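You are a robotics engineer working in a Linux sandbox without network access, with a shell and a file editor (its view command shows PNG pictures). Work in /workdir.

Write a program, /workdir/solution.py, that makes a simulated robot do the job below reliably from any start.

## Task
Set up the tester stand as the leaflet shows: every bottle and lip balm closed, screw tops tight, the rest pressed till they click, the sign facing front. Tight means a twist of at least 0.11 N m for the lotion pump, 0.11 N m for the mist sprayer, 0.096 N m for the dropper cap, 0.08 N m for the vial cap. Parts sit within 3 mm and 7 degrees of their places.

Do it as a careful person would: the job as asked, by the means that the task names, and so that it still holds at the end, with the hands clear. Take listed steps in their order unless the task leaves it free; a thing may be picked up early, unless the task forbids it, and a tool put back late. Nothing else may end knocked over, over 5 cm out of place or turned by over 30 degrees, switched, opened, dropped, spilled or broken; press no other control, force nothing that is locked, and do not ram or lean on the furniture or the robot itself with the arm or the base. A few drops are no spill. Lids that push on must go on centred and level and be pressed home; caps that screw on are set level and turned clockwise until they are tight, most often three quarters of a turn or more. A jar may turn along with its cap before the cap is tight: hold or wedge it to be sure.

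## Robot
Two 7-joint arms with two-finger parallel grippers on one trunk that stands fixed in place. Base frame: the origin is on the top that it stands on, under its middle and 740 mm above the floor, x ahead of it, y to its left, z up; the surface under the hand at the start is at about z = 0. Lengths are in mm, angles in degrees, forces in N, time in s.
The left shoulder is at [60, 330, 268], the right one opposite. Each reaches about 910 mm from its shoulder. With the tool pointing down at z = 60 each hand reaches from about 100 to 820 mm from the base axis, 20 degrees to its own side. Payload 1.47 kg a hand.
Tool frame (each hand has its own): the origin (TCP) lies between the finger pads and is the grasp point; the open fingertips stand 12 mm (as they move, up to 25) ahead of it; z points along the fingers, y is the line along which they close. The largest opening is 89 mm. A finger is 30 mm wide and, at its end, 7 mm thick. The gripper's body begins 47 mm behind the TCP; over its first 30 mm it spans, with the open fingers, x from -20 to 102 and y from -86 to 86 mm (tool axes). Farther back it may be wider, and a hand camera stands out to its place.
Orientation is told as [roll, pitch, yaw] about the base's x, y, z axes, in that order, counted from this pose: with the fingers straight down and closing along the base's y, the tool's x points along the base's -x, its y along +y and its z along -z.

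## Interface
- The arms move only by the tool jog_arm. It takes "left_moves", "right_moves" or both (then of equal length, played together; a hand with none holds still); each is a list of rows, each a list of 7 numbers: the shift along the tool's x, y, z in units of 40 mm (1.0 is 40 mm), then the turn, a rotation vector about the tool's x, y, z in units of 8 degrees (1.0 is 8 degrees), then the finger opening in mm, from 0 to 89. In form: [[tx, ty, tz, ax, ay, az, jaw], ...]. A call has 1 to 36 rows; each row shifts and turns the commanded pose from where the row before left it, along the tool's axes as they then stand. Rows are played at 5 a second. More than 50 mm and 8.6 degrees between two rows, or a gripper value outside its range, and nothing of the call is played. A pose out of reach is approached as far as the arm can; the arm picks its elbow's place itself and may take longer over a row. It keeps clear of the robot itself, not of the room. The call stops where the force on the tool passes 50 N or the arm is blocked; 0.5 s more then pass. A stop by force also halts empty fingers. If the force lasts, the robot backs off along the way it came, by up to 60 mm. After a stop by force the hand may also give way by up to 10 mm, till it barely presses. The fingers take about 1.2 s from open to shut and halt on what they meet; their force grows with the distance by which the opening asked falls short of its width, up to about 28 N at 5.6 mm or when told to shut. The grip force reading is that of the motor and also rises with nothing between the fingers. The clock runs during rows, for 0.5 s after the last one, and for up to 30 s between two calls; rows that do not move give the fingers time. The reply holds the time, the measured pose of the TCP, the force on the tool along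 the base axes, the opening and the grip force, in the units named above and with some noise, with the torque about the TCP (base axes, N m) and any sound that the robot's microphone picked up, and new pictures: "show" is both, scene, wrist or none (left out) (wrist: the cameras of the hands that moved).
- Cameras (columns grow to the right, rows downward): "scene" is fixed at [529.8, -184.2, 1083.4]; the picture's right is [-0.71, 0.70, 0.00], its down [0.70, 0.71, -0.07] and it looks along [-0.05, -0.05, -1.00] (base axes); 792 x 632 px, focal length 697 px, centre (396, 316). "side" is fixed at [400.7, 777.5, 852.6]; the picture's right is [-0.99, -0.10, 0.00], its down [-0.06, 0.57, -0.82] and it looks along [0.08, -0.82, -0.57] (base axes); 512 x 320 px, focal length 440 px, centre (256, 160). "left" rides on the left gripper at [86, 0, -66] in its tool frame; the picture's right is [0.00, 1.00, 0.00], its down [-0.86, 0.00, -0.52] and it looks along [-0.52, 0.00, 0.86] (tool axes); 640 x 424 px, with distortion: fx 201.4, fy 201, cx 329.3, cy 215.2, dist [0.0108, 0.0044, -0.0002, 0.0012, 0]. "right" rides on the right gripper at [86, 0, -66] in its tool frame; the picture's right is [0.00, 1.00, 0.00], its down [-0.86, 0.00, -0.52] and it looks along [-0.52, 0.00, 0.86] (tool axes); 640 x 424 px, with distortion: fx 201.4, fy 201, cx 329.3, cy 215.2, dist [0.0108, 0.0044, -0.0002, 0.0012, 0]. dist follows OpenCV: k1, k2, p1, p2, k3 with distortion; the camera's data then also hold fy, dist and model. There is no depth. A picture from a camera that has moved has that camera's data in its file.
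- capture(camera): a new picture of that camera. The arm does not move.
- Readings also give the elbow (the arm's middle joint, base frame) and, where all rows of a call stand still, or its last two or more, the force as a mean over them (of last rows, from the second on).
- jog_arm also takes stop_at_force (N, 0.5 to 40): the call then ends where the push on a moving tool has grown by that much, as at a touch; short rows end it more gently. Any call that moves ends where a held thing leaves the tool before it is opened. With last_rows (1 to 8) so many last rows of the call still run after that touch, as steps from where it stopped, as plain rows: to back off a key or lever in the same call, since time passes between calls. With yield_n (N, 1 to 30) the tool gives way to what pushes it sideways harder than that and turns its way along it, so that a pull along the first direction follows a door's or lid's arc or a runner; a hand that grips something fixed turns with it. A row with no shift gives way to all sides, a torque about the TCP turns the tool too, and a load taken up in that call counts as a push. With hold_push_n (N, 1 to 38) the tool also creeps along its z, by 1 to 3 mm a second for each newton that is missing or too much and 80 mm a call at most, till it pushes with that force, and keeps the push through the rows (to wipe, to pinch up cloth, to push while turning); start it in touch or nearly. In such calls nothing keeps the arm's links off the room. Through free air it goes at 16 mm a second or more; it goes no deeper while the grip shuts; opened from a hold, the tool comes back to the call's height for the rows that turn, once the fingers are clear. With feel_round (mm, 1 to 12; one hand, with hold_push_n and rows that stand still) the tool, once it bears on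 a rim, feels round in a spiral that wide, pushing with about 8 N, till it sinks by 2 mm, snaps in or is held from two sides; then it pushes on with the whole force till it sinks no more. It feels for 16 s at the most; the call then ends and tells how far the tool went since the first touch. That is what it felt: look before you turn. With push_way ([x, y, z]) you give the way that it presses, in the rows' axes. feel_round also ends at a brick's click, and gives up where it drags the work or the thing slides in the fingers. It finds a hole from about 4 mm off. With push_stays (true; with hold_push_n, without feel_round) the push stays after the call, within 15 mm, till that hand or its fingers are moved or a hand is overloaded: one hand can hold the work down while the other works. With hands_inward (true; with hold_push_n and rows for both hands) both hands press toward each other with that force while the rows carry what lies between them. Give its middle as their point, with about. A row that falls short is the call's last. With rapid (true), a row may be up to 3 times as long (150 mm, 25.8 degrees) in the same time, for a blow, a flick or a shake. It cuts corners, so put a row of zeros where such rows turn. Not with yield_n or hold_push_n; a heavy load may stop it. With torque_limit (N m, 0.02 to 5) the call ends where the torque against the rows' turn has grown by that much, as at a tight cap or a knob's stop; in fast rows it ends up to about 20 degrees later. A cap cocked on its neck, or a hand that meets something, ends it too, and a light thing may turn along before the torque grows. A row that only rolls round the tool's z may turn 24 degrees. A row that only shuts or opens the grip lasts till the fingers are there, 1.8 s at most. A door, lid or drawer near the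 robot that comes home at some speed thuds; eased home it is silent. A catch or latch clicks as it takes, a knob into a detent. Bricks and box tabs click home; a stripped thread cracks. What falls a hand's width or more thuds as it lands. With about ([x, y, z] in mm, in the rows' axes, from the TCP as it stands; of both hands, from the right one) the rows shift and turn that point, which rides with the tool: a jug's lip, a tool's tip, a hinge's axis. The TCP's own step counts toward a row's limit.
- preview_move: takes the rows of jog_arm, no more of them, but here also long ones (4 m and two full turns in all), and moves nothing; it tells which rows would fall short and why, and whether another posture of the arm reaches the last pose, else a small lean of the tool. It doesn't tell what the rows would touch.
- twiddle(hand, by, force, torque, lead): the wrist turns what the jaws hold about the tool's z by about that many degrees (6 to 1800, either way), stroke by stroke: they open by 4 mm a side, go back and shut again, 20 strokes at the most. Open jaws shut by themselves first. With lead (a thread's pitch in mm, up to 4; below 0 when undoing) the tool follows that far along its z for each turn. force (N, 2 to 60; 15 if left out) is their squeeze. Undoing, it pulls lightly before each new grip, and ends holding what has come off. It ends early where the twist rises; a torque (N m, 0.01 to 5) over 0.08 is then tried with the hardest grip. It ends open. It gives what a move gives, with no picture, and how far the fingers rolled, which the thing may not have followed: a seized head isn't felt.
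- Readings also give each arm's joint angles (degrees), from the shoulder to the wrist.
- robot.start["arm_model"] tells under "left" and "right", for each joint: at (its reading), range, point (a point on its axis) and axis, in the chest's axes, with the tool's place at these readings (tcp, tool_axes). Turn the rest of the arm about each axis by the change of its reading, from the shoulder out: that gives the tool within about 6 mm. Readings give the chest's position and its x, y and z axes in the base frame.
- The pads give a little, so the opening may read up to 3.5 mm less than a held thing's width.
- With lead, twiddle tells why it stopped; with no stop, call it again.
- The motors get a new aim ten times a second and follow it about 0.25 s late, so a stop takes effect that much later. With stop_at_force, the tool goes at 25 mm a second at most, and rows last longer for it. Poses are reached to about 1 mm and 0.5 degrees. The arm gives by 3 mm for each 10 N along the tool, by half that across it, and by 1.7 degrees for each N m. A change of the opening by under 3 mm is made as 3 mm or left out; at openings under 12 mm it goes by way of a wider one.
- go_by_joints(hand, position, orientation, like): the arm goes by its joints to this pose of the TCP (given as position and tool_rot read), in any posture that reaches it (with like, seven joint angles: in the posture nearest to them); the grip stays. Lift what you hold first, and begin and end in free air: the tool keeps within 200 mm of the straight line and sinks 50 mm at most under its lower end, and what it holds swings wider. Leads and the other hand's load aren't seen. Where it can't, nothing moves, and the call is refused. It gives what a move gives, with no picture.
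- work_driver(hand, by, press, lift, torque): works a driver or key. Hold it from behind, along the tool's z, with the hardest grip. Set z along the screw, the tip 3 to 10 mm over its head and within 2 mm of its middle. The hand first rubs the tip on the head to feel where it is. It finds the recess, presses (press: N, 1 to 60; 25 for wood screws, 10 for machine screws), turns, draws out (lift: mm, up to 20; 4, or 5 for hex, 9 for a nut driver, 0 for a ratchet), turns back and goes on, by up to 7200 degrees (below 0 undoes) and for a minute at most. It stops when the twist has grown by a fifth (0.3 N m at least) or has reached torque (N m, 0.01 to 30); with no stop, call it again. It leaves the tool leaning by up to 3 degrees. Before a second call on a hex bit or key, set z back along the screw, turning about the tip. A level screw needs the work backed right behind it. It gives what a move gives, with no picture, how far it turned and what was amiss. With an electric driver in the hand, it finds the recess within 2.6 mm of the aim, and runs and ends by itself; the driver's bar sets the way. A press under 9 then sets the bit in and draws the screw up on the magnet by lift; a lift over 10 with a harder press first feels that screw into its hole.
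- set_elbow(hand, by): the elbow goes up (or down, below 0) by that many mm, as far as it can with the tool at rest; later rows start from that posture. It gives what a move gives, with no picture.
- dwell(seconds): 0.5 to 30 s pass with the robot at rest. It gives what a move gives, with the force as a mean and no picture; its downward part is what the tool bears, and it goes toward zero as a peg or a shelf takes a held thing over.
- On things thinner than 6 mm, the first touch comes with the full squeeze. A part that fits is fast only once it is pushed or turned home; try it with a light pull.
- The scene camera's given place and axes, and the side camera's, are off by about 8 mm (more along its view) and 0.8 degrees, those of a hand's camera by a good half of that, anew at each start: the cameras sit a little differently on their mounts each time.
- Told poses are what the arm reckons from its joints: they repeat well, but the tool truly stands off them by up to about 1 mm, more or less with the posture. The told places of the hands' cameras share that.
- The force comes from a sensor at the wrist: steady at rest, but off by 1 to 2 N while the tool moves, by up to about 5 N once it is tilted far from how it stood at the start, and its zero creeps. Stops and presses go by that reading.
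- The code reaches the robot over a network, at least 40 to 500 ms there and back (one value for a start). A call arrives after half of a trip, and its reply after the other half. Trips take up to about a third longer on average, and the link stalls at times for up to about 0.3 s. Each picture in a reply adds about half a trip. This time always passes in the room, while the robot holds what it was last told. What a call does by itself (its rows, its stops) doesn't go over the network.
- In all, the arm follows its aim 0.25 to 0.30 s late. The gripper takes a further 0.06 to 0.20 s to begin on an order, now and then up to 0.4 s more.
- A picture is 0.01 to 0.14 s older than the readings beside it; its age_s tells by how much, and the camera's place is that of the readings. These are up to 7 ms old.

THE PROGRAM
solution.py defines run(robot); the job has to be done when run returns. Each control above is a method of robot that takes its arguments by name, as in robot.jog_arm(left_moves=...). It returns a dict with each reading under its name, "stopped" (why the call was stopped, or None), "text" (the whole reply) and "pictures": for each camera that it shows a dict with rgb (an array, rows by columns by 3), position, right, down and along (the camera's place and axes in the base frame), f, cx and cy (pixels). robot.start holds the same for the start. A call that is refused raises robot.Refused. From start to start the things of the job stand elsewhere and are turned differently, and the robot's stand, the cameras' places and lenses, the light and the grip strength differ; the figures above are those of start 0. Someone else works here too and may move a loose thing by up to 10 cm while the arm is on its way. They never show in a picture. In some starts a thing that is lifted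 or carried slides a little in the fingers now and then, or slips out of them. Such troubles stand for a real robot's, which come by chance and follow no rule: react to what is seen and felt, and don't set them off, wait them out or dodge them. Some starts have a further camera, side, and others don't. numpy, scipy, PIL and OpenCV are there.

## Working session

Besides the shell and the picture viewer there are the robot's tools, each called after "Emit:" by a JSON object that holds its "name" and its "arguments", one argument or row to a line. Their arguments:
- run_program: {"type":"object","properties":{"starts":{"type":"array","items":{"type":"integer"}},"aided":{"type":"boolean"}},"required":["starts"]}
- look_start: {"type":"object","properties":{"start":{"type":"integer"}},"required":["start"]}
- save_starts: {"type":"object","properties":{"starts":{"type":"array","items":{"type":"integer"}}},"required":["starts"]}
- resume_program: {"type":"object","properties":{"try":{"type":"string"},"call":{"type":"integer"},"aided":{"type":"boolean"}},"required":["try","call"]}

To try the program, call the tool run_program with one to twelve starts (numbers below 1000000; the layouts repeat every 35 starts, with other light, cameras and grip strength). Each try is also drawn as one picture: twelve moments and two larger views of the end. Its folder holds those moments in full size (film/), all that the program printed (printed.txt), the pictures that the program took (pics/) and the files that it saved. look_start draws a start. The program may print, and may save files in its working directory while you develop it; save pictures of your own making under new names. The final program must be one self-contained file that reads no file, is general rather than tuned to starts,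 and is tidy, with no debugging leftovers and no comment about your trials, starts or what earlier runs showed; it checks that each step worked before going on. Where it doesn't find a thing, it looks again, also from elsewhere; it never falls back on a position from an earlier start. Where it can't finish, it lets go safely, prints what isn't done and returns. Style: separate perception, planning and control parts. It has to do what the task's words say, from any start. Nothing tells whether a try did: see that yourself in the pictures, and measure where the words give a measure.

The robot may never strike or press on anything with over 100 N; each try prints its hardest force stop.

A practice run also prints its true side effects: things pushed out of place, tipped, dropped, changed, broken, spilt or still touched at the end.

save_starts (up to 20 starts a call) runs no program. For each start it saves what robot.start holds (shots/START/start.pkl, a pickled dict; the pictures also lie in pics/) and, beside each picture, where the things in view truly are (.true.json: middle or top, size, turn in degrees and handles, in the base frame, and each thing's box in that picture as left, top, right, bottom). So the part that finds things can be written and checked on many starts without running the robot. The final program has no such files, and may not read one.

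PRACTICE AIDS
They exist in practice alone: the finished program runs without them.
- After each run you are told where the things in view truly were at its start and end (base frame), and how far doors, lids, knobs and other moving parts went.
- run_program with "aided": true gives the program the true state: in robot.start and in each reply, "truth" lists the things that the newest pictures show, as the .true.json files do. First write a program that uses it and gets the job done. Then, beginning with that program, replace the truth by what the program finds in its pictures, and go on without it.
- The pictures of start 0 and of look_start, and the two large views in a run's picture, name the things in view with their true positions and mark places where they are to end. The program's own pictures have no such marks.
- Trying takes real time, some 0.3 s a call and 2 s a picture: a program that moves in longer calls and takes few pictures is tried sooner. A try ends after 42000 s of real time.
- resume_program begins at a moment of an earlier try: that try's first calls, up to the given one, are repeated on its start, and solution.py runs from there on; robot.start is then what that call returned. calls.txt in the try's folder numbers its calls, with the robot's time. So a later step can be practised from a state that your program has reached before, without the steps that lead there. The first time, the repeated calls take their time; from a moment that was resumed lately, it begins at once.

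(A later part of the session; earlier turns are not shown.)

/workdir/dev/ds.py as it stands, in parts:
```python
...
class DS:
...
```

```bash
cd /workdir/dev/src; cat d3_search.py f_control.py; cat ../tsearch.py ../ds.py ../harness.py
```

```text
from d2_parts import *
# ======================================================================================================================
# PERCEPTION: finding parts by their colours
# ======================================================================================================================

# Brightness and its spread; red and blue; their spread along and across that hue. See shades().
PAINTS = {"white": (0.17, 0.26, 0.05, -0.02, 0.024, 0.016), "clear": (0.22, 0.14, 0.012, -0.008, 0.035, 0.016),
          "silver": (-0.08, 0.36, 0.06, -0.01, 0.06, 0.045), "black": (-0.95, 0.3, 0.05, 0.02, 0.045, 0.04),
          "gold": (-0.14, 0.4, 0.24, -0.41, 0.17, 0.04), "amber": (-0.62, 0.33, 0.42, -0.23, 0.2, 0.06),
          "teal": (-0.22, 0.24, -0.45, 0.03, 0.14, 0.03), "blue": (-0.78, 0.25, -0.11, 0.42, 0.14, 0.04),
          "pink": (-0.35, 0.24, 0.46, -0.04, 0.1, 0.035), "yellow": (-0.07, 0.22, 0.19, -0.68, 0.2, 0.04),
          "green": (-0.15, 0.22, -0.14, -0.51, 0.15, 0.035), "purple": (-0.52, 0.3, 0.29, 0.39, 0.14, 0.045)}
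MAT_HUE, WOOD_HUE = (0.002, 0.0, 0.013, 0.013), (0.225, -0.3, 0.05, 0.022)


def shades(view, world):
    """Each pixel's colour and that of its surroundings, as (brightness, red, blue) in logarithms.

    Brightness counts from that of the surroundings, and red and blue from the mat's grey, so that neither shadows nor
    the camera's colour cast matter.
    """
    window = int(np.clip(35 * view.focal[0] / view.eye[2], 10, 50)) * 2 + 1
    tones = [np.log(image.astype(np.float32) + 12).transpose(2, 0, 1) for image in
             (cv2.GaussianBlur(view.rgb, (3, 3), 0.7), cv2.medianBlur(view.rgb, window))]
    own, around = (np.stack([green - tones[1][1], red - green, blue - green]) for red, green, blue in tones)
    mat = carry(world.stand, sheet(*(np.array(MAT) * 0.95), MAT_TOP, 12))
    mat = view.project(mat[view.sees(mat, bench_screens(world))])
    if len(mat) > 10:
        cast = np.float32([0, np.median(sample(own[1], mat)), np.median(sample(own[2], mat))])[:, None, None]
        own, around = own - cast, around - cast
    return own, around


def bell(values, middle, spread):
    return np.exp(-0.5 * np.minimum(((values - middle) / spread) ** 2, 60)) / (2.507 * spread)


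def hue_density(colours, red, blue, lengthwise, across):
    c, s = unit([red, blue]).tolist()
    return (bell(colours[1] * c + colours[2] * s, red * c + blue * s, lengthwise)
            * bell(colours[2] * c - colours[1] * s, 0.0, across))


@lru_cache(maxsize=None)
def sprite(kind, standing, count=90):
    """What a part shows from directions 0, 10 ... 180 degrees off its axis, the eye being on the side of its x.

    Returns, for each direction, points counted from its middle, their paints and the area that they stand for.
    Of a clear cover that stands on end only the closed end catches the light.
    """
    skin = kind.skin(0.6)
    if kind.clear and standing:
        skin = skin[skin[:, 2] > kind.height - 1]
    levels, names = zip(*kind.paints)
    paint = np.array([list(PAINTS).index(name) for name in names])[np.searchsorted(levels, skin[:, 2] - 1e-6)]
    if names == ("silver",):
        paint[(skin[:, 2] == kind.mouth[0]) & (np.hypot(*skin[:, :2].T) < kind.mouth[1])] = list(PAINTS).index("black")
    chosen, areas = [], []
    for slant in range(0, 181, 10):
        local = skin @ turn(1, slant)
        order = np.argsort(-local[:, 2])
        _, first = np.unique(np.round(local[order, :2]) @ [1000, 1], return_index=True)
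        chosen.append(order[first[((np.arange(count) + 0.5) * len(first) / count).astype(int)]])
        areas.append(len(first))
    return (skin[chosen, :] - UP * kind.middle).astype(np.float32), paint[chosen,], np.array(areas, np.float32)


class Evidence:
    """For each paint, how much likelier each pixel of a view shows it than the bare bench: log odds, in tenths."""

    def __init__(self, view, world):
        self.view = view
        own, around = shades(view, world)
        rows, columns = own.shape[1:]
        rays = view.rays(np.stack(np.meshgrid(np.arange(0.5, columns, 2), np.arange(0.5, rows, 2)), -1)).reshape(-1, 3)
        ground = view.eye + rays * ((view.eye[2] - MAT_TOP) / np.maximum(-rays[:, 2], 0.1))[:, None]
        local = carry(np.linalg.inv(world.stand), ground)
        covered = (view.screens + bench_screens(world, 1.5)).hide(view.eye, ground) | (outside(local, MAT_PRINT) < 0)
        off_mat, covered = (cv2.resize(np.float32(a).reshape(rows // 2, -1), (columns, rows))
                            for a in (outside(local, MAT), covered))
        lit = 0.8 * bell(own[0], 0.0, 0.05) + 0.2 * bell(own[0], -0.2, 0.16) * (own[0] < 0)
        bare = 1 + lit * (hue_density(own, *MAT_HUE) * (off_mat < 8) + hue_density(own, *WOOD_HUE) * (off_mat > -4)
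                          + 0.5 * hue_density(own - around, 0.002, 0.0, 0.016, 0.016))
        self.odds = np.full((len(PAINTS) + 1, rows, columns), 10, np.int8)
        for layer, paint in zip(self.odds, PAINTS.values()):
            layer[:] = 10 * np.log(bell(own[0], *paint[:2]) * hue_density(own, *paint[2:]) / bare + 0.05)
        covered[[0, -1]] = covered[:, [0, -1]] = 1
        self.odds[:, covered > 0.2] = 0

    def look_up(self, paints, points):
        pixels = (self.view.project(points) + 0.5).astype(np.int32)
        _, rows, columns = self.odds.shape
        return self.odds[paints, pixels[..., 1].clip(0, rows - 1), pixels[..., 0].clip(0, columns - 1)]

    def weight(self, points):
        return np.minimum((250 / np.linalg.norm(points - self.view.eye, axis=-1)) ** 2, 2)

    def explain(self, kind, pose):
        """Takes the pixels that a part covers out of the search."""
        if kind.length:
            pieces = [box(-kind.length / 2 - 4, kind.length / 2 + 4, -7, 7, 0, kind.height + 4, 30)]
        else:
            pieces = [np.vstack([ring(r0 + 1.5, z0 - 1.5, 12), ring(r1 + 1.5, z1 + 1.5, 12)])
                      for (z0, r0), (z1, r1) in zip(kind.profile, kind.profile[1:])]
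        covered = np.zeros(self.odds.shape[1:], np.uint8)
        for piece in pieces:
            pixels = self.view.project(carry(pose, piece))
            if self.view.frames(pixels).any():
                cv2.fillConvexPoly(covered, cv2.convexHull((pixels + 0.5).astype(np.int32)), 1)
        self.odds[:, covered > 0] = 0

    def support(self, kind, middles, axes, in_view=False):
        """Log odds times area for parts at these middles and axes; or, with in_view, just the area that can be seen."""
        points, paints, areas = sprite(kind, bool(abs(axes[0, 2]) > 0.95))
        toward = unit(self.view.eye - middles)
        cosine = np.sum(toward * axes, -1, keepdims=True)
        row = np.round(np.degrees(np.arccos(cosine[:, 0].clip(-1, 1))) / 10).astype(int)
        side = unit(toward - cosine * axes + [1e-4, 2e-4, 0])
        frame = np.stack([side, np.cross(axes, side), axes], 1).astype(np.float32)
        odds = self.look_up(len(PAINTS) if in_view else paints[row], np.float32(middles[:, None]) + points[row] @ frame)
        return odds.mean(1) / 10 * areas[row] * self.weight(middles)


@dataclass
class Sighting:
    kind: Kind
    middle: np.ndarray
    axis: np.ndarray
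    score: float
    area: float

    @property
    def pose(self):
        return along(self.middle - self.axis * self.kind.middle, self.axis)

    @property
    def plausible(self):
        """Whether enough of it was seen, and that well enough coloured, to believe in it."""
        return self.area > 0.35 * sprite(self.kind, abs(self.axis[2]) > 0.95)[2].min() and self.score > 0.3 * self.area


class Search:
    """Looks for parts in several views of one region, the surest first; what one part explains, no other may claim."""

    def __init__(self, views, world, known, centre=None, radius=np.inf):
        self.world, self.evidence = world, [Evidence(view, world) for view in views]
        for name, pose in known:
            self.explain(KINDS[name], pose)
        x0, x1, y0, y1 = BENCH
        if centre is not None:
            x, y, _ = carry(np.linalg.inv(world.stand), centre)
            x0, x1, y0, y1 = x - radius, x + radius, y - radius, y + radius
        grid = sheet(x0, x1, y0, y1, 0, 3.5)
        self.grid = carry(world.stand, grid).reshape(len(np.unique(grid[:, 1])), -1, 3).astype(np.float32)
        self.grid[..., 2] = world.ground(self.grid)

    def explain(self, kind, pose):
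        for evidence in self.evidence:
            evidence.explain(kind, pose)

    def support(self, kind, middles, axes, in_view=False):
        middles, axes = (a.reshape(-1, 3) for a in np.broadcast_arrays(middles, axes))
        return sum(evidence.support(kind, middles, axes, in_view) for evidence in self.evidence)

    def sighting(self, kind, middle, axis):
        return Sighting(kind, middle, axis, *[self.support(kind, middle, axis, in_view)[0] for in_view in (False, True)])

    def blots(self, kind, height, count):
        """The spots on the ground above which, at that height, the part's main paint shows best."""
        paint = list(PAINTS).index(next(name for level, name in kind.paints if level >= kind.middle))
        points = self.grid + np.float32(UP * height)
        total = sum(evidence.look_up(paint, points) * np.float32(evidence.weight(points)) for evidence in self.evidence)
        total = cv2.GaussianBlur(total, (0, 0), kind.width / 14)
        peaks = np.flatnonzero((total == cv2.dilate(total, np.ones((7, 7)))) & (total > 2))
        return self.grid.reshape(-1, 3)[peaks[np.argsort(-total.ravel()[peaks])[:count]]].astype(float)

    def guesses(self, kind):
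        """Rough (middle, axis) pairs, for all the ways in which the part can rest."""
        radius, found = max(r for _, r in kind.profile), []
        rests = [(radius, radius, direction(np.arange(0.0, 360, 15)))]
        if kind.profile[0][1] > 5:
            rests.append((kind.middle, kind.height if kind.clear else kind.middle, UP[None]))
        if kind.clear or kind.paints[0][1] == "silver":
            rests.append((kind.height - kind.middle, 1.0 if kind.clear else kind.middle, -UP[None]))
        for height, showing, axes in rests:
            for spot in self.blots(kind, showing, 3):
                slides = np.arange(-9.0, 10, 3)[:, None, None] * axes if len(axes) > 1 else sheet(-4, 4, -4, 4, 0, 2)[:, None]
                middles, axes_tried = (a.reshape(-1, 3) for a in np.broadcast_arrays(spot + UP * height + slides, axes))
                score = self.support(kind, middles, axes_tried)
                found.append((score.max(), middles[score.argmax()], axes_tried[score.argmax()]))
        if kind.profile[0][1] < 5.5:
            for middle in carry(self.world.stand, [(x, y, MAT_TOP + 3 + kind.middle) for x, y, *_ in POSTS[:4]]):
                found.append((self.support(kind, middle, UP)[0], middle, UP))
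        return [guess[1:] for guess in sorted(found, key=lambda guess: -guess[0])[:4] if guess[0] > 0]

    def climb(self, kind, middle, axis):
        """Improves a guess by small steps. A lying part may also be raised or pitched a little, at a price."""
        lying = abs(axis[2]) < 0.95
        x = np.r_[middle, azimuth(axis), 90 - angle_between(axis, UP)]
        level = np.r_[self.world.ground(middle) + max(r for _, r in kind.profile), 0] if lying else x[[2, 4]]
        moves = np.diag([1, 1, 0.7, 140 / kind.height, 100 / kind.height])[[0, 1, 2, 3, 4] if lying else [0, 1]]
        moves = np.vstack([0 * moves[:1], moves, -moves])
        for size in (3.0, 1.5, 0.75):
            for _ in range(6):
                tried = x + size * moves
                score = self.support(kind, tried[:, :3], direction(tried[:, 3], tried[:, 4]))
                best = np.argmax(score - np.abs(score) * (np.abs(tried[:, [2, 4]] - level) @ [0.008, 0.002]))
                x = tried[best]
                if best == 0:
                    break
        return self.sighting(kind, x[:3], direction(x[3], x[4]))

    def sightings(self, kind):
        found = [self.climb(kind, *guess) for guess in self.guesses(kind)]
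        lying = [s for s in found if abs(s.axis[2]) < 0.95 and kind.height < 70]
        return found + [self.climb(kind, s.middle + s.axis * (kind.height - 2 * kind.middle), -s.axis) for s in lying]

    def find(self, names):
        """The sightings of as many of these parts as can be seen."""
        found = {}
        while True:
            open_names = [name for name in names if name not in found]
            hopefuls = sorted((s for name in open_names for s in self.sightings(KINDS[name])), key=lambda s: -s.score)
            for hopeful in hopefuls:
                if hopeful.kind.name in open_names:
                    now = self.sighting(hopeful.kind, hopeful.middle, hopeful.axis)
                    if now.plausible and now.score > 0.75 * hopeful.score:
                        found[now.kind.name] = now
                        open_names.remove(now.kind.name)
                        self.explain(now.kind, now.pose)
            if not open_names or not any(s.kind.name in found for s in hopefuls):
                return found
from e_planning import *
# ======================================================================================================================
# CONTROL: one hand
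# ======================================================================================================================


class Hand:
    """Commands for one arm and its gripper, and their latest readings."""

    ROW_SHIFT, ROW_TURN, MOST_ROWS = 40.0, 8.0, 36

    def __init__(self, robot, side):
        self.robot, self.side, self.arm = robot, side, Arm(side)
        self.reading = robot.start
        self.jaw = min(self.width, WIDEST)

    def read(self, name):
        return np.array(self.reading[f"{self.side}_{name}"], float)

    @property
    def pose(self):
        axes = Rotation.from_euler("xyz", self.read("tool_rot"), degrees=True).as_matrix() @ tool_axes(180.0, 0.0)
        return make_pose(axes, self.read("position"))

    @property
    def position(self):
        return self.read("position")

    @property
    def joints(self):
        return self.read("joint angles")

    @property
    def width(self):
        return float(self.read("grip_width"))

    @property
    def stopped(self):
        return self.reading["stopped"]

    def play(self, poses, jaw=None, rest=0, **options):
        """Jogs through the poses, one row each, and then rests for some rows."""
        self.jaw = self.jaw if jaw is None else float(np.clip(jaw, 0, WIDEST))
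        rows, last = [], self.pose
        for pose in poses:
            step = np.linalg.inv(last) @ pose
            swing = Rotation.from_matrix(step[:3, :3]).as_rotvec(degrees=True)
            rows.append([*(step[:3, 3] / self.ROW_SHIFT).tolist(), *(swing / self.ROW_TURN).tolist(), self.jaw])
            last = pose
        rows += [[0.0] * 6 + [self.jaw]] * rest
        self.reading = self.robot.jog_arm(**{f"{self.side}_moves": rows}, **options)
        return self.reading

    def move(self, pose, jaw=None, pace=40.0, rest=0, **options):
        """Goes straight to a pose, at most pace mm a row."""
        distance, angle = apart(self.pose, pose)
        count = min(int(max(distance / pace, angle / self.ROW_TURN)) + 1, self.MOST_ROWS - rest)
        return self.play(between(self.pose, pose, count), jaw, rest, **options)

    def set_jaw(self, opening):
        return self.play([], opening, rest=1)

    def swing(self, postures):
        """Swings the joints through the postures. Returns False, and notes it, where the robot refuses one."""
        for joints in postures:
            pose = self.arm.tool(joints)
            angles = Rotation.from_matrix(pose[:3, :3] @ tool_axes(180.0, 0.0).T).as_euler("xyz", degrees=True)
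            try:
                self.reading = self.robot.go_by_joints(hand=self.side, position=pose[:3, 3].tolist(),
                                                       orientation=angles.tolist(), like=joints.tolist())
            except self.robot.Refused:
                self.arm.refused.append(joints)
                return False
        return True

    def picture(self):
        return self.robot.capture(camera=self.side)["pictures"][self.side]
from ds import *
from d3_search import *
def compare(D,found,verbose=False):
    bad=[]
    for n,k in KINDS.items():
        if n=='sign':continue
        if n not in found: bad.append(n+' MISSING');continue
        s=found[n];c=carry(s.pose,UP*k.height/2);T=[t for t in D.truth if t['name']==('lip balm tube' if 'tube' in n else n)];tilt=angle_between(s.axis,UP)
        msg=f'{n} {s.score/s.area:.1f}/{s.area:.0f}'
        if T:
            t=min(T,key=lambda t:np.linalg.norm(c-t['centre']));e=np.linalg.norm(c-t['centre']);msg+=f' e{e:.1f}'+(f' t{tilt:.0f}/{t["tilt"]}' if abs(tilt-t['tilt'])>4 else '')
            if e>3 or abs(tilt-t['tilt'])>8: bad.append(msg);continue
        elif tilt>1: bad.append(msg+f' t{tilt:.0f}');continue
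        if verbose or s.score/s.area<1:bad.append(msg)
    return bad
if __name__=='__main__':
  for r in sys.argv[1:]:
    D=DS(r if '_' in r else f'020_start{r}');V=[v for v in D.survey if v.name!='scene'];t=time.time()
    S=Search(V,D.world,[('sign',D.world.stand@upright([0,119.5,8]))]);t1=time.time();found=S.find([n for n in KINDS if n!='sign'])
    print(r,f'{t1-t:.1f}s {time.time()-t1:.1f}s',' | '.join(compare(D,found,len(sys.argv)==2)))
"""Development only: datasets with calibration."""
from harness import *
from d_vision import *
from mont import mont
import ast
arms={h:Arm(h) for h in('left','right')}
NAMES={'header sign':'sign','wide clear cover':'wide cover','slim clear cover':'slim cover'}
def mkview(p,lens):
    r=p['reading'];sc=Screens();name=p['name']
    for h,a in arms.items():
        q=np.array(r[h+'_joint angles']);sc+=arm_screens(a,q,h!=name)
        if h==name: sc+=hand_screens(make_pose(Rotation.from_euler("xyz",r[h+'_tool_rot'],degrees=True).as_matrix()@tool_axes(180.,0.),r[h+'_position']),r[h+'_grip_width'])
    v=View(p,lens[name],sc);v.n=p['n'];v.name=name;v.reading=r;return v
class DS:
    def __init__(s,run,verbose=False):
        P=load(run);s.lens={c:np.zeros(10) for c in('left','right','scene','side')};s.all=[mkview(p,s.lens) for p in P];s.run=run
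        s.first=[v for v in s.all if v.n==0];n=[v.n for v in s.all if v.name=='scene' and v.n>0][0]
        s.survey=[v for v in s.all if 0<v.n<=n];s.close=[v for v in s.all if v.n>n]
        s.truth=json.load(open(f"/workdir/shots/{int(run.split('start')[1])%35}/pics/000_scene.true.json"))['things']
        for v in s.all:
            for t in v.reading.get('truth',[]):
                if all(np.linalg.norm(np.array(t['centre'])-u['centre'])>8 for u in s.truth): s.truth.append(t)
        for t in s.truth: t['name']=NAMES.get(t['name'],t['name'])
        f=f'/tmp/cal_{run}.pkl'
        if os.path.exists(f):
            st,lf,L=pickle.load(open(f,'rb'))
            for c in L: s.lens[c][:]=L[c]
        else:
            t=time.time();hv=[v for v in s.survey if v.name!='scene'];st=spot_stand(hv)
            st,share=fit_stand(hv,st,Screens(),[s.lens['left'],s.lens['right']],reaches=(10,7,5,3,2,1.5),spread=(15,15,.3,2))
            lf=find_leaflet(hv,st)
            print(run,'stand',st[:3,3].round(2).tolist(),azimuth(st[:3,0]).round(2),'share',round(share,2),f'{time.time()-t:.1f}s','leaf',(np.linalg.inv(st)@lf)[:2,3],azimuth((np.linalg.inv(st)@lf)[:3,0]).round(1));print('   L',s.lens['left'],'R',s.lens['right'])
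            pickle.dump((st,lf,s.lens),open(f,'wb'))
        s.world=World(st,lf);s.inv=np.linalg.inv(st)
    def S(s,*u): return carry(s.world.stand,np.array(u,float))
    def view(s,n): return [v for v in s.all if v.n==n][0]
def draw(v,pts,scale=1,centre=None,size=None,col=(0,0,255),im=None):
    c=np.array(v.rgb.shape[1::-1])/2-.5 if centre is None else v.project(centre);size=v.rgb.shape[1::-1] if size is None else (size,size)
    if im is None: im=cv2.resize(cv2.getRectSubPix(v.rgb[:,:,::-1].copy(),size,tuple(map(float,c))),None,fx=scale,fy=scale,interpolation=cv2.INTER_CUBIC)
    for u in ((v.project(pts) if pts.shape[-1]==3 else pts)-c+np.array(size)/2)*scale-.5:
        if 0<=u[0]<im.shape[1]-1 and 0<=u[1]<im.shape[0]-1: im[int(u[1]):int(u[1])+2,int(u[0]):int(u[0])+2]=col
    return im
if __name__=='__main__':
    for r in sys.argv[1:]: D=DS(r)
"""Development only: logs every robot call and keeps the pictures."""
import sys,time,pickle,re,os,json,numpy as np
sys.path.insert(0,'/workdir/dev/src')
np.set_printoptions(precision=1,suppress=True,linewidth=220)
def f(v,n=1): return '['+','.join(f'{x:.{n}f}' for x in v)+']'
class Logged:
    def __init__(s,robot,quiet=True):
        s._r=robot;s.start=robot.start;s.Refused=robot.Refused;s.n=0;s.t0=time.time();s.last=robot.start
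        s.out=open('out.txt','w',buffering=1);s.pk=open('pics.pkl','wb');s.real=sys.stdout
        if quiet: sys.stdout=s.out
        pickle.dump(('start',{k:v for k,v in robot.start.items() if k!='pictures'}),s.pk)
        for c,p in robot.start.get('pictures',{}).items(): s.keep(c,p)
    def keep(s,c,p):
        pickle.dump(('pic',s.n,c,{k:v for k,v in p.items() if k!='rgb'},{k:v for k,v in s.last.items() if k.startswith(('left_','right_','truth'))}),s.pk);s.pk.flush()
    def __getattr__(s,name):
        fn=getattr(s._r,name)
        def call(**kw):
            s.n+=1
            try: r=fn(**kw)
            except s._r.Refused as e:
                print(f'#{s.n} {name} REFUSED',e,str(kw)[:400],file=s.out);raise
            if 'left_position' in r: s.last=r
            if 'truth' in r: s.last=dict(s.last,truth=r['truth'])
            for c,p in (r.get('pictures') or {}).items(): s.keep(c,p)
            if name=='capture': print(f'#{s.n} pic {kw["camera"]}',file=s.out);return r
            if name=='preview_move': return r
            hs=[kw['hand']] if 'hand' in kw else [h for h in('left','right') if h+'_moves' in kw] or ['right']
            o={k:v for k,v in kw.items() if k not in('hand','left_moves','right_moves','position','orientation','like')}
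            for h in hs:
                ex=[l for l in r['text'].split('\n') if l.strip() and not l.startswith(('t:','left_','right_','chest')) and 'joints allow a turn' not in l and not l.startswith(('hardest press','stops so far'))]
                ex=' | '.join(ex);ex=ex.replace('the force on the tool changed by as much as was asked','touch');ex=re.sub(r"; the commanded pose[^|]*","",ex);ex=re.sub(r"stopped in row (\d+) \(\w+ hand\):",r"STOP\1",ex)
                rows=kw.get(h+'_moves');dq=f" dq{np.abs(np.array(kw['like'])-r[h+'_joint angles']).max():.0f} q{f(r[h+'_joint angles'],0)}" if 'like' in kw else ''
                print(f"#{s.n} {r['t']:.0f}s {h[0].upper()} {'jog%d'%len(rows) if rows else name[:7]}{dq} {o or ''} p{f(r[h+'_position'])} r{f(r[h+'_tool_rot'],0)} F{f(r[h+'_contact_force'])} M{f(r[h+'_moment'],3)} w{r[h+'_grip_width']} g{r[h+'_grip_force']:.0f} {ex}",file=s.out)
            return r
        return call
def load(run):
    """pictures of a run: list of dicts with rgb, n, name, reading"""
    import cv2,glob
    d=sorted(glob.glob(f'/workdir/runs/{run}*'))[0] if not run.startswith('/') else run
    out=[];fh=open(d+'/pics.pkl','rb');files=sorted(glob.glob(d+'/pics/*.png'),key=lambda x:int(x.split('/')[-1].split('_')[0]))
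    by={}
    for x in files: by.setdefault(x.split('_')[-1][:-4],[]).append(x)
    while True:
        try: e=pickle.load(fh)
        except EOFError: break
        if e[0]=='pic':
            _,n,c,p,r=e;p.update(n=n,name=c,reading=r,file=by[c].pop(0));p['rgb']=cv2.imread(p['file'])[:,:,::-1].copy();out.append(p)
    return out
```

```bash
cd /workdir/dev/src; cat e_planning.py; cat ../collect.py
```

```text
from d_vision import *
# ======================================================================================================================
# PLANNING: free space
# ======================================================================================================================


class Room:
    """Height maps of all that a hand or an arm must stay clear of, grown by several margins."""

    CELL, CORNER, SHAPE = 2.0, np.array([-420.0, -1080.0]), (760, 1080)
    MARGINS = (1.5, 3.0, 5.0, 8.0, 12.0)
    FINGER_COST = np.array([np.inf, 9.0, 4.0, 1.0, 0.3, 0.0])        # by the number of margins that are kept
    BODY_COST = np.array([np.inf, np.inf, 12.0, 4.0, 1.0, 0.0])
    COARSE, ARM_MARGINS = 4, (62.0, 76.0, 95.0)
    ARM_COST = np.array([np.inf, 6.0, 1.5, 0.0])
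    NOTHING = -200.0

    def __init__(self, world, parts, others, blanket=NOTHING):
        """parts: (name, pose) of the things to keep clear of; others: balls of the arm that stands still;
        blanket: a height to keep above everywhere."""
        self.world, self.others = world, others
        heights = np.maximum(self.furniture(world), np.float32(blanket))
        for name, pose in parts:
            self.paint(heights, carry(pose, KINDS[name].skin(1.6)))
        coarse = cv2.dilate(heights, np.ones((self.COARSE,) * 2), anchor=(0, 0))[::self.COARSE, ::self.COARSE]
        coarse = np.maximum(coarse, MAT_TOP)
        self.arm_maps = [self.grown(coarse, margin, self.CELL * self.COARSE).ravel() for margin in self.ARM_MARGINS]
        for side in (-1, 1):
            self.paint(heights, lathe([(330, 66)], 1.6) + SHOULDER * [1, side, 0])
        self.maps = [self.grown(heights, margin, self.CELL).ravel() for margin in self.MARGINS]

    _furniture = {}

    @classmethod
    def furniture(cls, world):
        key = (world.stand.tobytes(), world.leaflet.tobytes())
        if key not in cls._furniture:
            cells = cls.CORNER + cls.CELL * (np.indices(cls.SHAPE, np.float32).transpose(1, 2, 0) + 0.5)
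            heights = np.full(cls.SHAPE, cls.NOTHING, np.float32)
            heights[(cells - world.stand[:2, 3]) @ world.stand[:2, 1] > WALL] = 2000
            for radius, top in TRUNK:
                heights[np.linalg.norm(cells, axis=2) < radius] = top
            ends = (-STAND_HALF_LENGTH, STAND_HALF_LENGTH)
            cls.paint(heights, carry(world.stand, sheet(*ends, -STAND_HALF_DEPTH, STAND_STEP, LOW_TOP, 1.4)))
            cls.paint(heights, carry(world.stand, sheet(*ends, STAND_STEP, STAND_HALF_DEPTH, HIGH_TOP, 1.4)))
            for x, y, radius, _, top in POSTS:
                cls.paint(heights, carry(world.stand, lathe([(top, radius)], 1.4) + [x, y, 0]))
            board = sheet(-LEAFLET_WIDTH / 2 - 5, LEAFLET_WIDTH / 2 + 5, -5, LEAFLET_HEIGHT + 60, 8, 1.4)
            board = board @ turn(0, LEAFLET_SLOPE).T
            board[:, 2] = np.minimum(board[:, 2], LEAFLET_HEIGHT * np.sin(np.radians(LEAFLET_SLOPE)) + 10)
            cls.paint(heights, carry(world.leaflet, board))
            cls._furniture = {key: heights}
        return cls._furniture[key]

    @classmethod
    def cells(cls, points, coarse=1):
        rows, columns = cls.SHAPE[0] // coarse, cls.SHAPE[1] // coarse
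        i = ((points[..., 0] - np.float32(cls.CORNER[0])) / (cls.CELL * coarse)).astype(np.int32).clip(0, rows - 1)
        j = ((points[..., 1] - np.float32(cls.CORNER[1])) / (cls.CELL * coarse)).astype(np.int32).clip(0, columns - 1)
        return i * columns + j

    @classmethod
    def paint(cls, heights, points):
        np.maximum.at(heights.ravel(), cls.cells(points), points[:, 2].astype(np.float32))

    @staticmethod
    def grown(heights, margin, cell):
        layers = []
        for across, above in ((1.0, 0.55), (0.75, 1.0)):
            radius = across * margin / cell
            grid = np.arange(-int(radius + 0.3), int(radius + 0.3) + 1)
            disc = (np.hypot(*np.meshgrid(grid, grid)) <= radius + 0.3).astype(np.uint8)
            layers.append(cv2.dilate(heights, disc) + np.float32(above * margin))
        return np.maximum(*layers)

    def kept(self, points, maps, coarse=1):
        """For each set of points, how many of the margins all of them keep."""
        cells, heights = self.cells(points, coarse), points[..., 2]
        count, doubtful = np.full(len(points), len(maps)), np.arange(len(points))
        for layer in maps[::-1]:
            doubtful = doubtful[(heights[doubtful] < layer[cells[doubtful]]).any(1)]
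            count[doubtful] -= 1
        return count

    def top_near(self, point):
        """The height of the highest thing within a hand's width of a point."""
        return self.arm_maps[0][self.cells(point, self.COARSE)] - self.ARM_MARGINS[0]

    def hand_cost(self, poses, opening):
        """How tight the hand stands at each of these poses; infinite where it would touch."""
        fingers, body = hand_points(opening)
        poses = poses.astype(np.float32)
        cost = self.FINGER_COST[self.kept(carry(poses, fingers), self.maps)]
        free = np.flatnonzero(np.isfinite(cost))
        points = carry(poses[free], body)
        cost[free] += self.BODY_COST[self.kept(points, self.maps)]
        cost[free[points[..., 2].min(1, initial=np.inf) < self.world.stand[2, 3] + MAT_TOP + 7]] = np.inf
        return cost

    def arm_cost(self, arm, joints):
        """How awkward each posture is; infinite where the arm would touch the room, itself or the other arm."""
        balls, slack = arm.balls(joints).astype(np.float32), arm.slack(joints)
        elbow, wrist, hand = arm.ELBOW_BALL, arm.WRIST_BALL, arm.HAND_BALL
        cost = self.ARM_COST[self.kept(balls[:, 1:hand], self.arm_maps, self.COARSE)]
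        cost += 0.25 * beyond(slack, 15, np.inf) + 0.15 * beyond(joints[:, 3], 50, 150)
        cost += 0.05 * beyond(joints[:, 4], -90, 90) + 0.08 * beyond(joints[:, 5], 5, 110)
        cost += 0.01 * beyond(balls[:, wrist, 2] - balls[:, elbow, 2], -np.inf, 0)
        cost += 0.02 * beyond(balls[:, elbow, 2], 420, np.inf)
        own = np.minimum(nearest(balls[:, hand:], balls[:, :wrist]), nearest(balls[:, wrist:], balls[:, :elbow]))
        folded = (joints[:, 3] < 32) | (joints[:, 3] > 165) | (joints[:, 5] > 128) | (own < 132)
        cost[(slack < 4) | folded | (nearest(balls, self.others[None]) < 145)] = np.inf
        for posture in arm.refused:
            cost[np.abs(joints - posture).max(1) < 8] = np.inf
        return cost

    def roomy(self, poses, opening, load):
        """For each pose, whether the hand and its load (points in the tool frame) are well clear of everything."""
        points = carry(poses.astype(np.float32), np.vstack([*hand_points(opening), load]))
        floor = np.maximum(self.maps[-1][self.cells(points)], self.world.stand[2, 3] + MAT_TOP + 12)
        return (points[..., 2] > floor).all(1)

    def passable(self, arm, joints, opening, load):
        """Whether arm, hand and load are well clear in all these postures."""
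        return np.isfinite(self.arm_cost(arm, joints)).all() and self.roomy(arm.tool(joints), opening, load).all()


# ======================================================================================================================
# PLANNING: ways through free air
# ======================================================================================================================

NO_LOAD = np.zeros((0, 3))


def swing_samples(arm, start, end, spacing):
    """Postures along a swing of the joints, so many that the hand moves by about spacing mm between two."""
    marks = arm.balls(np.linspace(start, end, 13))[:, arm.WRIST_BALL:]
    return np.linspace(start, end, int(12 * np.linalg.norm(np.diff(marks, axis=0), axis=2).max() / spacing) + 2)


def legs(arm, start, end):
    """Splits a swing of the joints so that the tool stays near the straight line in each leg."""
    path = arm.tool(np.linspace(start, end, 30))[:, :3, 3]
    strays = gap_to_segment(path, path[0], path[-1] + 1e-3).max()
    sinks = min(path[0, 2], path[-1, 2]) - path[:, 2].min()
    if strays < 150 and sinks < 30:
        return [end]
    middle = (start + end) / 2
    return legs(arm, start, middle) + legs(arm, middle, end)


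def route(arm, room, start, end, opening, load=NO_LOAD):
    """Postures to swing through, from start to end, or None where no way is found."""
    cramped = not room.passable(arm, start[None], opening, load)

    def free(a, b):
        samples = swing_samples(arm, a, b, 12)
        samples = samples[min(4 if cramped and a is start else 1, len(samples) - 1):]
        return room.passable(arm, samples[::-7], opening, load) and room.passable(arm, samples, opening, load)

    def walk(stations):
        return [q for a, b in zip(stations, stations[1:]) for q in legs(arm, a, b)]

    if free(start, end):
        return walk([start, end])
    rng = np.random.default_rng(0)
    from_start, to_end = [], []
    for spread in np.linspace(8, 60, 300):
        via = start + rng.uniform(0, 1) * (end - start) + rng.normal(0, spread, 7)
        if not room.passable(arm, via[None], opening, load):
            continue
        first, last = free(start, via), free(via, end)
        if first and last:
            return walk([start, via, end])
        pairs = [(via, b) for b in to_end[-4:]] if first else [(a, via) for a in from_start[-4:]] if last else []
        for a, b in pairs:
            if free(a, b):
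                return walk([start, a, b, end])
        (from_start if first else to_end if last else []).append(via)
    return None


@dataclass
class Stroke:
    """A working pose, and the pose straight above from which the hand comes down to it."""

    low: np.ndarray
    high: np.ndarray
    joints: np.ndarray                           # the posture at the high pose
    opening: float
    cost: float


def travel_cost(joints, start):
    change = np.abs(joints - start)
    return 0.012 * change[..., :4].max(-1) + 0.006 * change[..., 4:].max(-1)


def stroke_to(arm, room, low, opening, start, load=NO_LOAD, turn_by=0.0):
    """The best way down to a pose, or None. With turn_by, the tool must also be able to turn that far there."""
    joints = arm.postures(low)
    cost = room.arm_cost(arm, joints) + travel_cost(joints, start) if len(joints) else np.zeros(0)
    best = np.argsort(cost)[:14]
    joints = joints[best[np.isfinite(cost[best])]]
    if not len(joints):
        return None
    points = carry(low, np.vstack([hand_points(opening)[0], load]))
    rise = max(room.top_near(low[:3, 3]) + 22 - points[:, 2].min(), 50)
    high = shifted(low, UP * rise)
    track, kept = arm.follow(joints, between(low, high, int(rise / 30) + 1))
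    tried = np.concatenate([joints[:, None], track], 1)
    if turn_by:
        more, also = arm.follow(joints, low @ upright(np.zeros(3), steps(0, turn_by, 10)[1:]))
        tried, kept = np.concatenate([tried, more], 1), kept & also
    cost = room.arm_cost(arm, tried.reshape(-1, 7)).reshape(len(joints), -1).max(1) + travel_cost(track[:, -1], start)
    cost[~kept] = np.inf
    best = cost.argmin()
    return Stroke(low, high, track[best, -1], opening, cost[best]) if np.isfinite(cost[best]) else None


def plan_view(arm, room, target, start, opening, outlooks, load=NO_LOAD):
    """The best posture from which the hand's camera looks at target, or None.

    outlooks: (heading, tilt, distance, cost) for each way that the camera may stand.
    """
    heading, tilt, distance, costs = np.array(outlooks, float).T
    axes = tool_axes(heading, tilt)
    sight = axes @ turn(1, -CAMERA_TILT)[:, 2]
    poses = make_pose(axes, target - distance[:, None] * sight - axes @ CAMERA_PLACE)
    clear = np.flatnonzero(room.roomy(poses, opening, load))
    best, limit = None, np.inf
    for i in clear[np.argsort(costs[clear], kind="stable")]:
        joints = arm.postures(poses[i]) if costs[i] < limit - 0.5 else []
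        if len(joints):
            cost = room.arm_cost(arm, joints) + travel_cost(joints, start) + costs[i]
            if cost.min() < limit:
                best, limit = joints[cost.argmin()], cost.min()
    return best


# ======================================================================================================================
# PLANNING: grips
# ======================================================================================================================

TILT_RANGE = (-60.0, 100.0)
GAPS = ((9.0, 0.0), (6.0, 0.5), (4.0, 2.0))      # room between each open finger and the part, and its cost


@dataclass
class Transfer:
    """How one hand takes a part and sets it down."""

    hold: np.ndarray                             # the part's pose in the tool frame
    pick: Stroke
    place: Stroke
    cost: float


def holding(lean, foot):
    """A part's pose in the tool frame; lean is the tool's tilt while the part is upright."""
    return make_pose(tool_axes(0.0, lean).swapaxes(-1, -2), foot)


@lru_cache(maxsize=None)
def grip_table(kind):
    """All grips on a part's band: lean, the foot's place in the tool frame, and a cost for a short or skewed hold."""
    lean, across, behind = (a.ravel() for a in np.meshgrid(np.arange(-175.0, 181, 5), np.arange(-15.0, 16, 1.5),
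                                                           np.arange(-3.0, 30, 1.5)))
    tip, axis = fingertip(kind.width), holding(lean, np.zeros(3))[:, :3, 2]
    foot = np.c_[across, 0 * across, tip - behind] - axis * kind.middle
    levels = steps(*kind.band, 1.0)
    line = foot[:, None] + axis[:, None] * levels[:, None]
    inside = np.minimum(PAD_HALF_WIDTH - np.abs(line[..., 0]), np.minimum(tip - line[..., 2],
                                                                          line[..., 2] - tip + PAD_LENGTH))
    contact = np.clip(inside / 4, 0, 1).sum(1) / min(len(levels), 18)
    cost = 12 * np.clip(1 - contact, 0, 1) ** 1.5 + 0.04 * np.abs(across) + 0.02 * np.abs(behind - 12)
    good = contact > 0.3
    return lean[good], foot[good], cost[good]


def ways_to_face(kind, pose):
    """The headings from which level jaws can close on a part, each with how far the part leans that way."""
    slant = angle_between(pose[:3, 2], UP)
    if kind.length:
        return azimuth(pose[:3, 0]) + np.array([0.0, 180.0]), np.zeros(2)
    if slant < 8 or slant > 172:
        return np.arange(0.0, 360, 10), np.full(36, 180.0 * (slant > 90))
    return azimuth(pose[:3, 2]) + np.array([0.0, 180.0]), np.array([slant, -slant])


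def tool_at(kind, pose, lean, foot, heading, slant):
    """The tool pose that holds a part, which is at pose, with the given grip."""
    axes = tool_axes(heading, lean - slant)
    middle = kind.middle
    in_tool = foot + holding(lean, foot)[..., :3, 2] * middle
    return make_pose(axes, carry(pose, UP * middle) - (axes @ in_tool[..., None])[..., 0])


def pad_bottom(poses, opening):
    """The height of the finger pads' lowest point."""
    x, z = PAD_HALF_WIDTH - PAD_CORNER, fingertip(opening) - PAD_CORNER
    corners = [(x, 0, z), (-x, 0, z), (x, 0, z - 36), (-x, 0, z - 36)]
    return carry(poses, corners)[..., 2].min(-1) - PAD_CORNER


def usable_grips(kind, stations):
    """The few best grips for each lean that keep the fingers above the given heights at each (pose, height)."""
    lean, foot, cost = grip_table(kind)
    for pose, lowest in stations:
        fits = np.full(len(lean), np.inf)
        for slant in set(ways_to_face(kind, pose)[1]):
            tilt = wrap(lean - slant)
            spare = pad_bottom(tool_at(kind, pose, lean, foot, 0.0, slant), kind.width) - lowest
            able = (tilt >= TILT_RANGE[0]) & (tilt <= TILT_RANGE[1]) & (spare >= 0)
            fits = np.where(able, np.minimum(fits, 0.02 * np.abs(tilt) + 0.5 * np.clip(2 - spare, 0, 2)), fits)
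        lean, foot, cost = (a[np.isfinite(fits)] for a in (lean, foot, cost + fits))
    chosen = []
    for value in np.unique(lean):
        left = np.flatnonzero(lean == value)
        for _ in range(3):
            if len(left):
                chosen.append(left[cost[left].argmin()])
                left = left[np.linalg.norm(foot[left] - foot[chosen[-1]], axis=1) > 5]
    return [(lean[i], foot[i], cost[i]) for i in sorted(chosen, key=lambda i: cost[i])]


def hand_options(room, kind, pose, lean, foot):
    """(cost, tool pose, opening) for each free way to have this grip on a part at pose, the best first."""
    heading, slant = ways_to_face(kind, pose)
    tilt = wrap(lean - slant)
    able = (tilt >= TILT_RANGE[0]) & (tilt <= TILT_RANGE[1])
    poses = tool_at(kind, pose, lean, foot, heading[able], slant[able])
    openings = [round(kind.width + 2 * gap) for gap, _ in GAPS]
    cost = np.array([room.hand_cost(poses, opening) + extra for opening, (_, extra) in zip(openings, GAPS)])
    options = [(cost[g, i], poses[i], openings[g]) for i, g in enumerate(cost.argmin(0)) if np.isfinite(cost[g, i])]
    return sorted(options, key=lambda option: option[0])


def best_stroke(arm, room, options, start, limit=np.inf, **more):
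    """The cheapest stroke to one of the options, if it costs less than limit."""
    best = None
    for cost, pose, opening in options:
        if cost >= limit - 0.3:
            break
        stroke = stroke_to(arm, room, pose, opening, start, **more)
        if stroke and stroke.cost + cost < limit:
            best = replace(stroke, cost=stroke.cost + cost)
            limit = best.cost
    return best


def plan_transfer(arm, room, kind, start, source, target, lowest):
    """The best way to take a part from source to target, where the fingers may come down to the height lowest."""
    floor = room.world.ground(carry(source, UP * kind.middle) + ring(20, 0, 8)).max() + 1.2
    best = None
    for lean, foot, cost in usable_grips(kind, [(source, floor), (target, lowest)]):
        limit = (best.cost - 1.0 if best else np.inf) - cost
        if limit < 2:
            break
        picks = hand_options(room, kind, source, lean, foot)
        places = hand_options(room, kind, target, lean, foot) if picks and picks[0][0] < limit else []
        load = carry(holding(lean, foot), kind.skin(8))
        pick = places and best_stroke(arm, room, picks, start, limit - places[0][0], load=load)
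        if pick:
            hold = np.linalg.inv(pick.low) @ source
            place = best_stroke(arm, room, places, pick.joints, limit - pick.cost, load=load)
            if place:
                best = Transfer(hold, pick, place, cost + pick.cost + place.cost)
    return best
"""Development only: survey plus close-ups, aided."""
from harness import *
from f_control import *
from t1 import mkview
NAMES={'header sign':'sign','wide clear cover':'wide cover','slim clear cover':'slim cover','lip balm tube':'pink tube'}
def collect(robot,close=True):
    robot=Logged(robot);H={s:Hand(robot,s) for s in('left','right')};R,L=H['right'],H['left']
    V=[mkview(p,c,robot.start) for c,p in robot.start['pictures'].items()]
    st=spot_stand(V);w=World(st,find_leaflet(V,st));S=lambda*u:carry(st,np.array(u,float))
    def room(h,parts=(),blanket=120):
        o=L if h is R else R
        return Room(w,parts,o.arm.balls(o.joints),blanket)
    def view(h,rm,t,out):
        q=plan_view(h.arm,rm,t,h.joints,89,out)
        if q is None: print('NO VIEW',h.side,carry(np.linalg.inv(st),t));return
        way=route(h.arm,rm,h.joints,q,89)
        if way is None: print('NO ROUTE');return
        h.swing(way);p=h.picture();print('VIEW',h.side,carry(np.linalg.inv(st),t),'cam',carry(np.linalg.inv(st),np.array(p['position'])));return p
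    down=[(hd,t,d,abs(t-31)*.1+(d-250)*.03) for hd in range(0,360,15) for t in(31,20,10,42) for d in(250,275,300)]
    truth={}
    def note():
        for t in robot.last.get('truth',[]): truth[t['name'] if t['name']!='lip balm tube' else str(np.round(np.array(t['centre'])/15))]=t
    for u in((210,-50),(330,-60),(350,110)): view(L,room(L),S(*u,8),down);note()
    def park(h,pose):
        rm=room(h);Q=h.arm.postures(pose);c=rm.arm_cost(h.arm,Q)+travel_cost(Q,h.joints);h.swing(route(h.arm,rm,h.joints,Q[c.argmin()],89))
    park(L,make_pose(tool_axes(-60,20),[400,200,250]))
    for u in((-320,-20),(-170,-20),(-20,-40),(120,0),(240,60)):
        view(R,room(R),S(*u,8),down);note()
        if u[0]==-320: pass
    park(R,make_pose(tool_axes(180,0),S(-40,130,300)));robot.capture(camera='scene');note()
    if not close: return
    parts=[]
    for t in truth.values():
        n=NAMES.get(t['name'],t['name'])
        if n in KINDS and t['foot_top_z'][1]>45:
            c=np.array(t['centre'])
            if n=='sign': parts.append((n,st@upright([0,119.5,8])))
            else: parts+=[('lotion bottle',upright([c[0],c[1],t['foot_top_z'][1]-90]))]
    for t in truth.values():
        n=NAMES.get(t['name'],t['name'])
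        if n in KINDS and (KINDS[n].on or t['tilt']>10):
            c=np.array(t['centre']);print('PART',n,t)
            rm=room(R,parts,38);p=view(R,rm,c,[(hd,tl,d,abs(tl-20)*.03+d*.05) for hd in range(0,360,15) for tl in(20,5,35) for d in(130,150,175,200,240)])
            if p is None: continue
            h0=azimuth(R.pose[:3,0])
            view(R,rm,c,[(hd,tl,d,abs(tl-75)*.05+d*.05+abs(abs(wrap(hd-h0))-100)*.02) for hd in range(0,360,15) for tl in(65,75,85) for d in(130,150,175,200,240)])
```

View /workdir/start0/pics/000_scene.png

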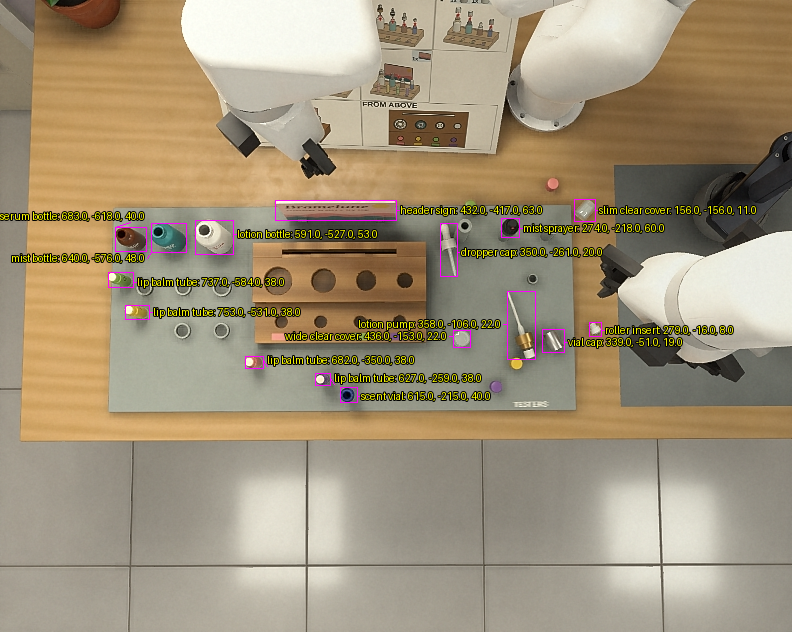

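```bash
cd /workdir/dev; cat mont.py; cat > v1.py <<'E'
from ds import *
D=DS('020_start'+sys.argv[1]);V=[v for v in D.survey if v.name!='scene']
ims=[v.rgb[:,:,::-1] for v in V]
rows=[np.hstack(ims[i:i+3]+[ims[0]*0]*(3-len(ims[i:i+3]))) for i in range(0,len(ims),3)]
cv2.imwrite('/workdir/pics/m.png',np.vstack(rows))
E
python v1.py 20; python tsearch.py 0 2 12 20 21
```

```text
import sys,cv2,numpy as np
def mont(ims,cols,out,scale=1):
    h=max(i.shape[0] for i in ims);w=max(i.shape[1] for i in ims)
    ims=[cv2.copyMakeBorder(i,0,h-i.shape[0],0,w-i.shape[1],0) for i in ims]
    while len(ims)%cols: ims.append(ims[0]*0)
    m=np.vstack([np.hstack(ims[i:i+cols]) for i in range(0,len(ims),cols)])
    if scale!=1: m=cv2.resize(m,None,fx=scale,fy=scale,interpolation=cv2.INTER_CUBIC if scale>1 else cv2.INTER_AREA)
    cv2.imwrite(out,m)
if __name__=='__main__':
    ims=[]
    for f in sys.argv[3:]:
        i=cv2.imread(f);cv2.putText(i,f.split('/')[-1][:-4],(4,14),0,.5,(0,0,255),1);ims.append(i)
    mont(ims,int(sys.argv[1]),'/workdir/pics/m.png',float(sys.argv[2]))
0 0.7s 2.6s mist sprayer 0.8/1405 e1.4 | slim cover 3.5/2305 e3.6 | vial cap 2.2/1541 e289.4 t98/90 | pink cap 1.5/1208 t71
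2 0.7s 2.2s serum bottle 0.4/2237 e7.2 t109/90 | mist sprayer MISSING | wide cover 2.4/1175 e265.2 t180/0 | slim cover 1.4/3484 e3.2 | vial cap 2.0/1574 e322.7 | yellow tube MISSING | green tube MISSING | yellow cap 2.2/1001 t90 | green cap 2.5/621 t90
12 0.7s 2.1s mist sprayer MISSING | roller insert 3.4/1013 e2.1 t90/131 | wide cover 2.0/1827 e299.1 t90/0 | vial cap 1.8/2061 e3.9 t80/90 | yellow cap 1.9/1249 t95 | purple cap 1.9/1225 t90
20 0.7s 2.0s lotion bottle 1.4/8705 e3.0 | serum bottle MISSING | lotion pump 1.6/3751 e3.8 | mist sprayer 2.0/536 e158.5 t89/0 | dropper cap 2.8/3453 e5.8 | roller insert 3.2/1038 e4.4 t0/71 | wide cover 2.9/2259 e107.7 t96/90 | slim cover 3.7/2683 e104.6 | vial cap 2.1/1659 e309.1 | purple tube 0.5/1416 e0.7 | pink cap 1.6/867 t90 | yellow cap 1.5/1603 t90 | green cap 2.4/711 t90 | purple cap 1.2/1391 t90
21 0.7s 2.2s lotion pump 1.5/5542 e4.2 | mist sprayer 0.9/642 e141.5 t90/0 | dropper cap 2.5/1497 e4.0 | roller insert 2.1/992 e6.2 | slim cover 3.2/1951 e6.1 t101/90 | vial cap 2.2/1524 e276.1 t90/109 | green tube MISSING | purple tube 1.1/983 e10.6 | pink cap 1.6/944 t90 | yellow cap 1.0/1289 t90 | green cap 2.2/717 t90 | purple cap 1.2/1566 t90
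```

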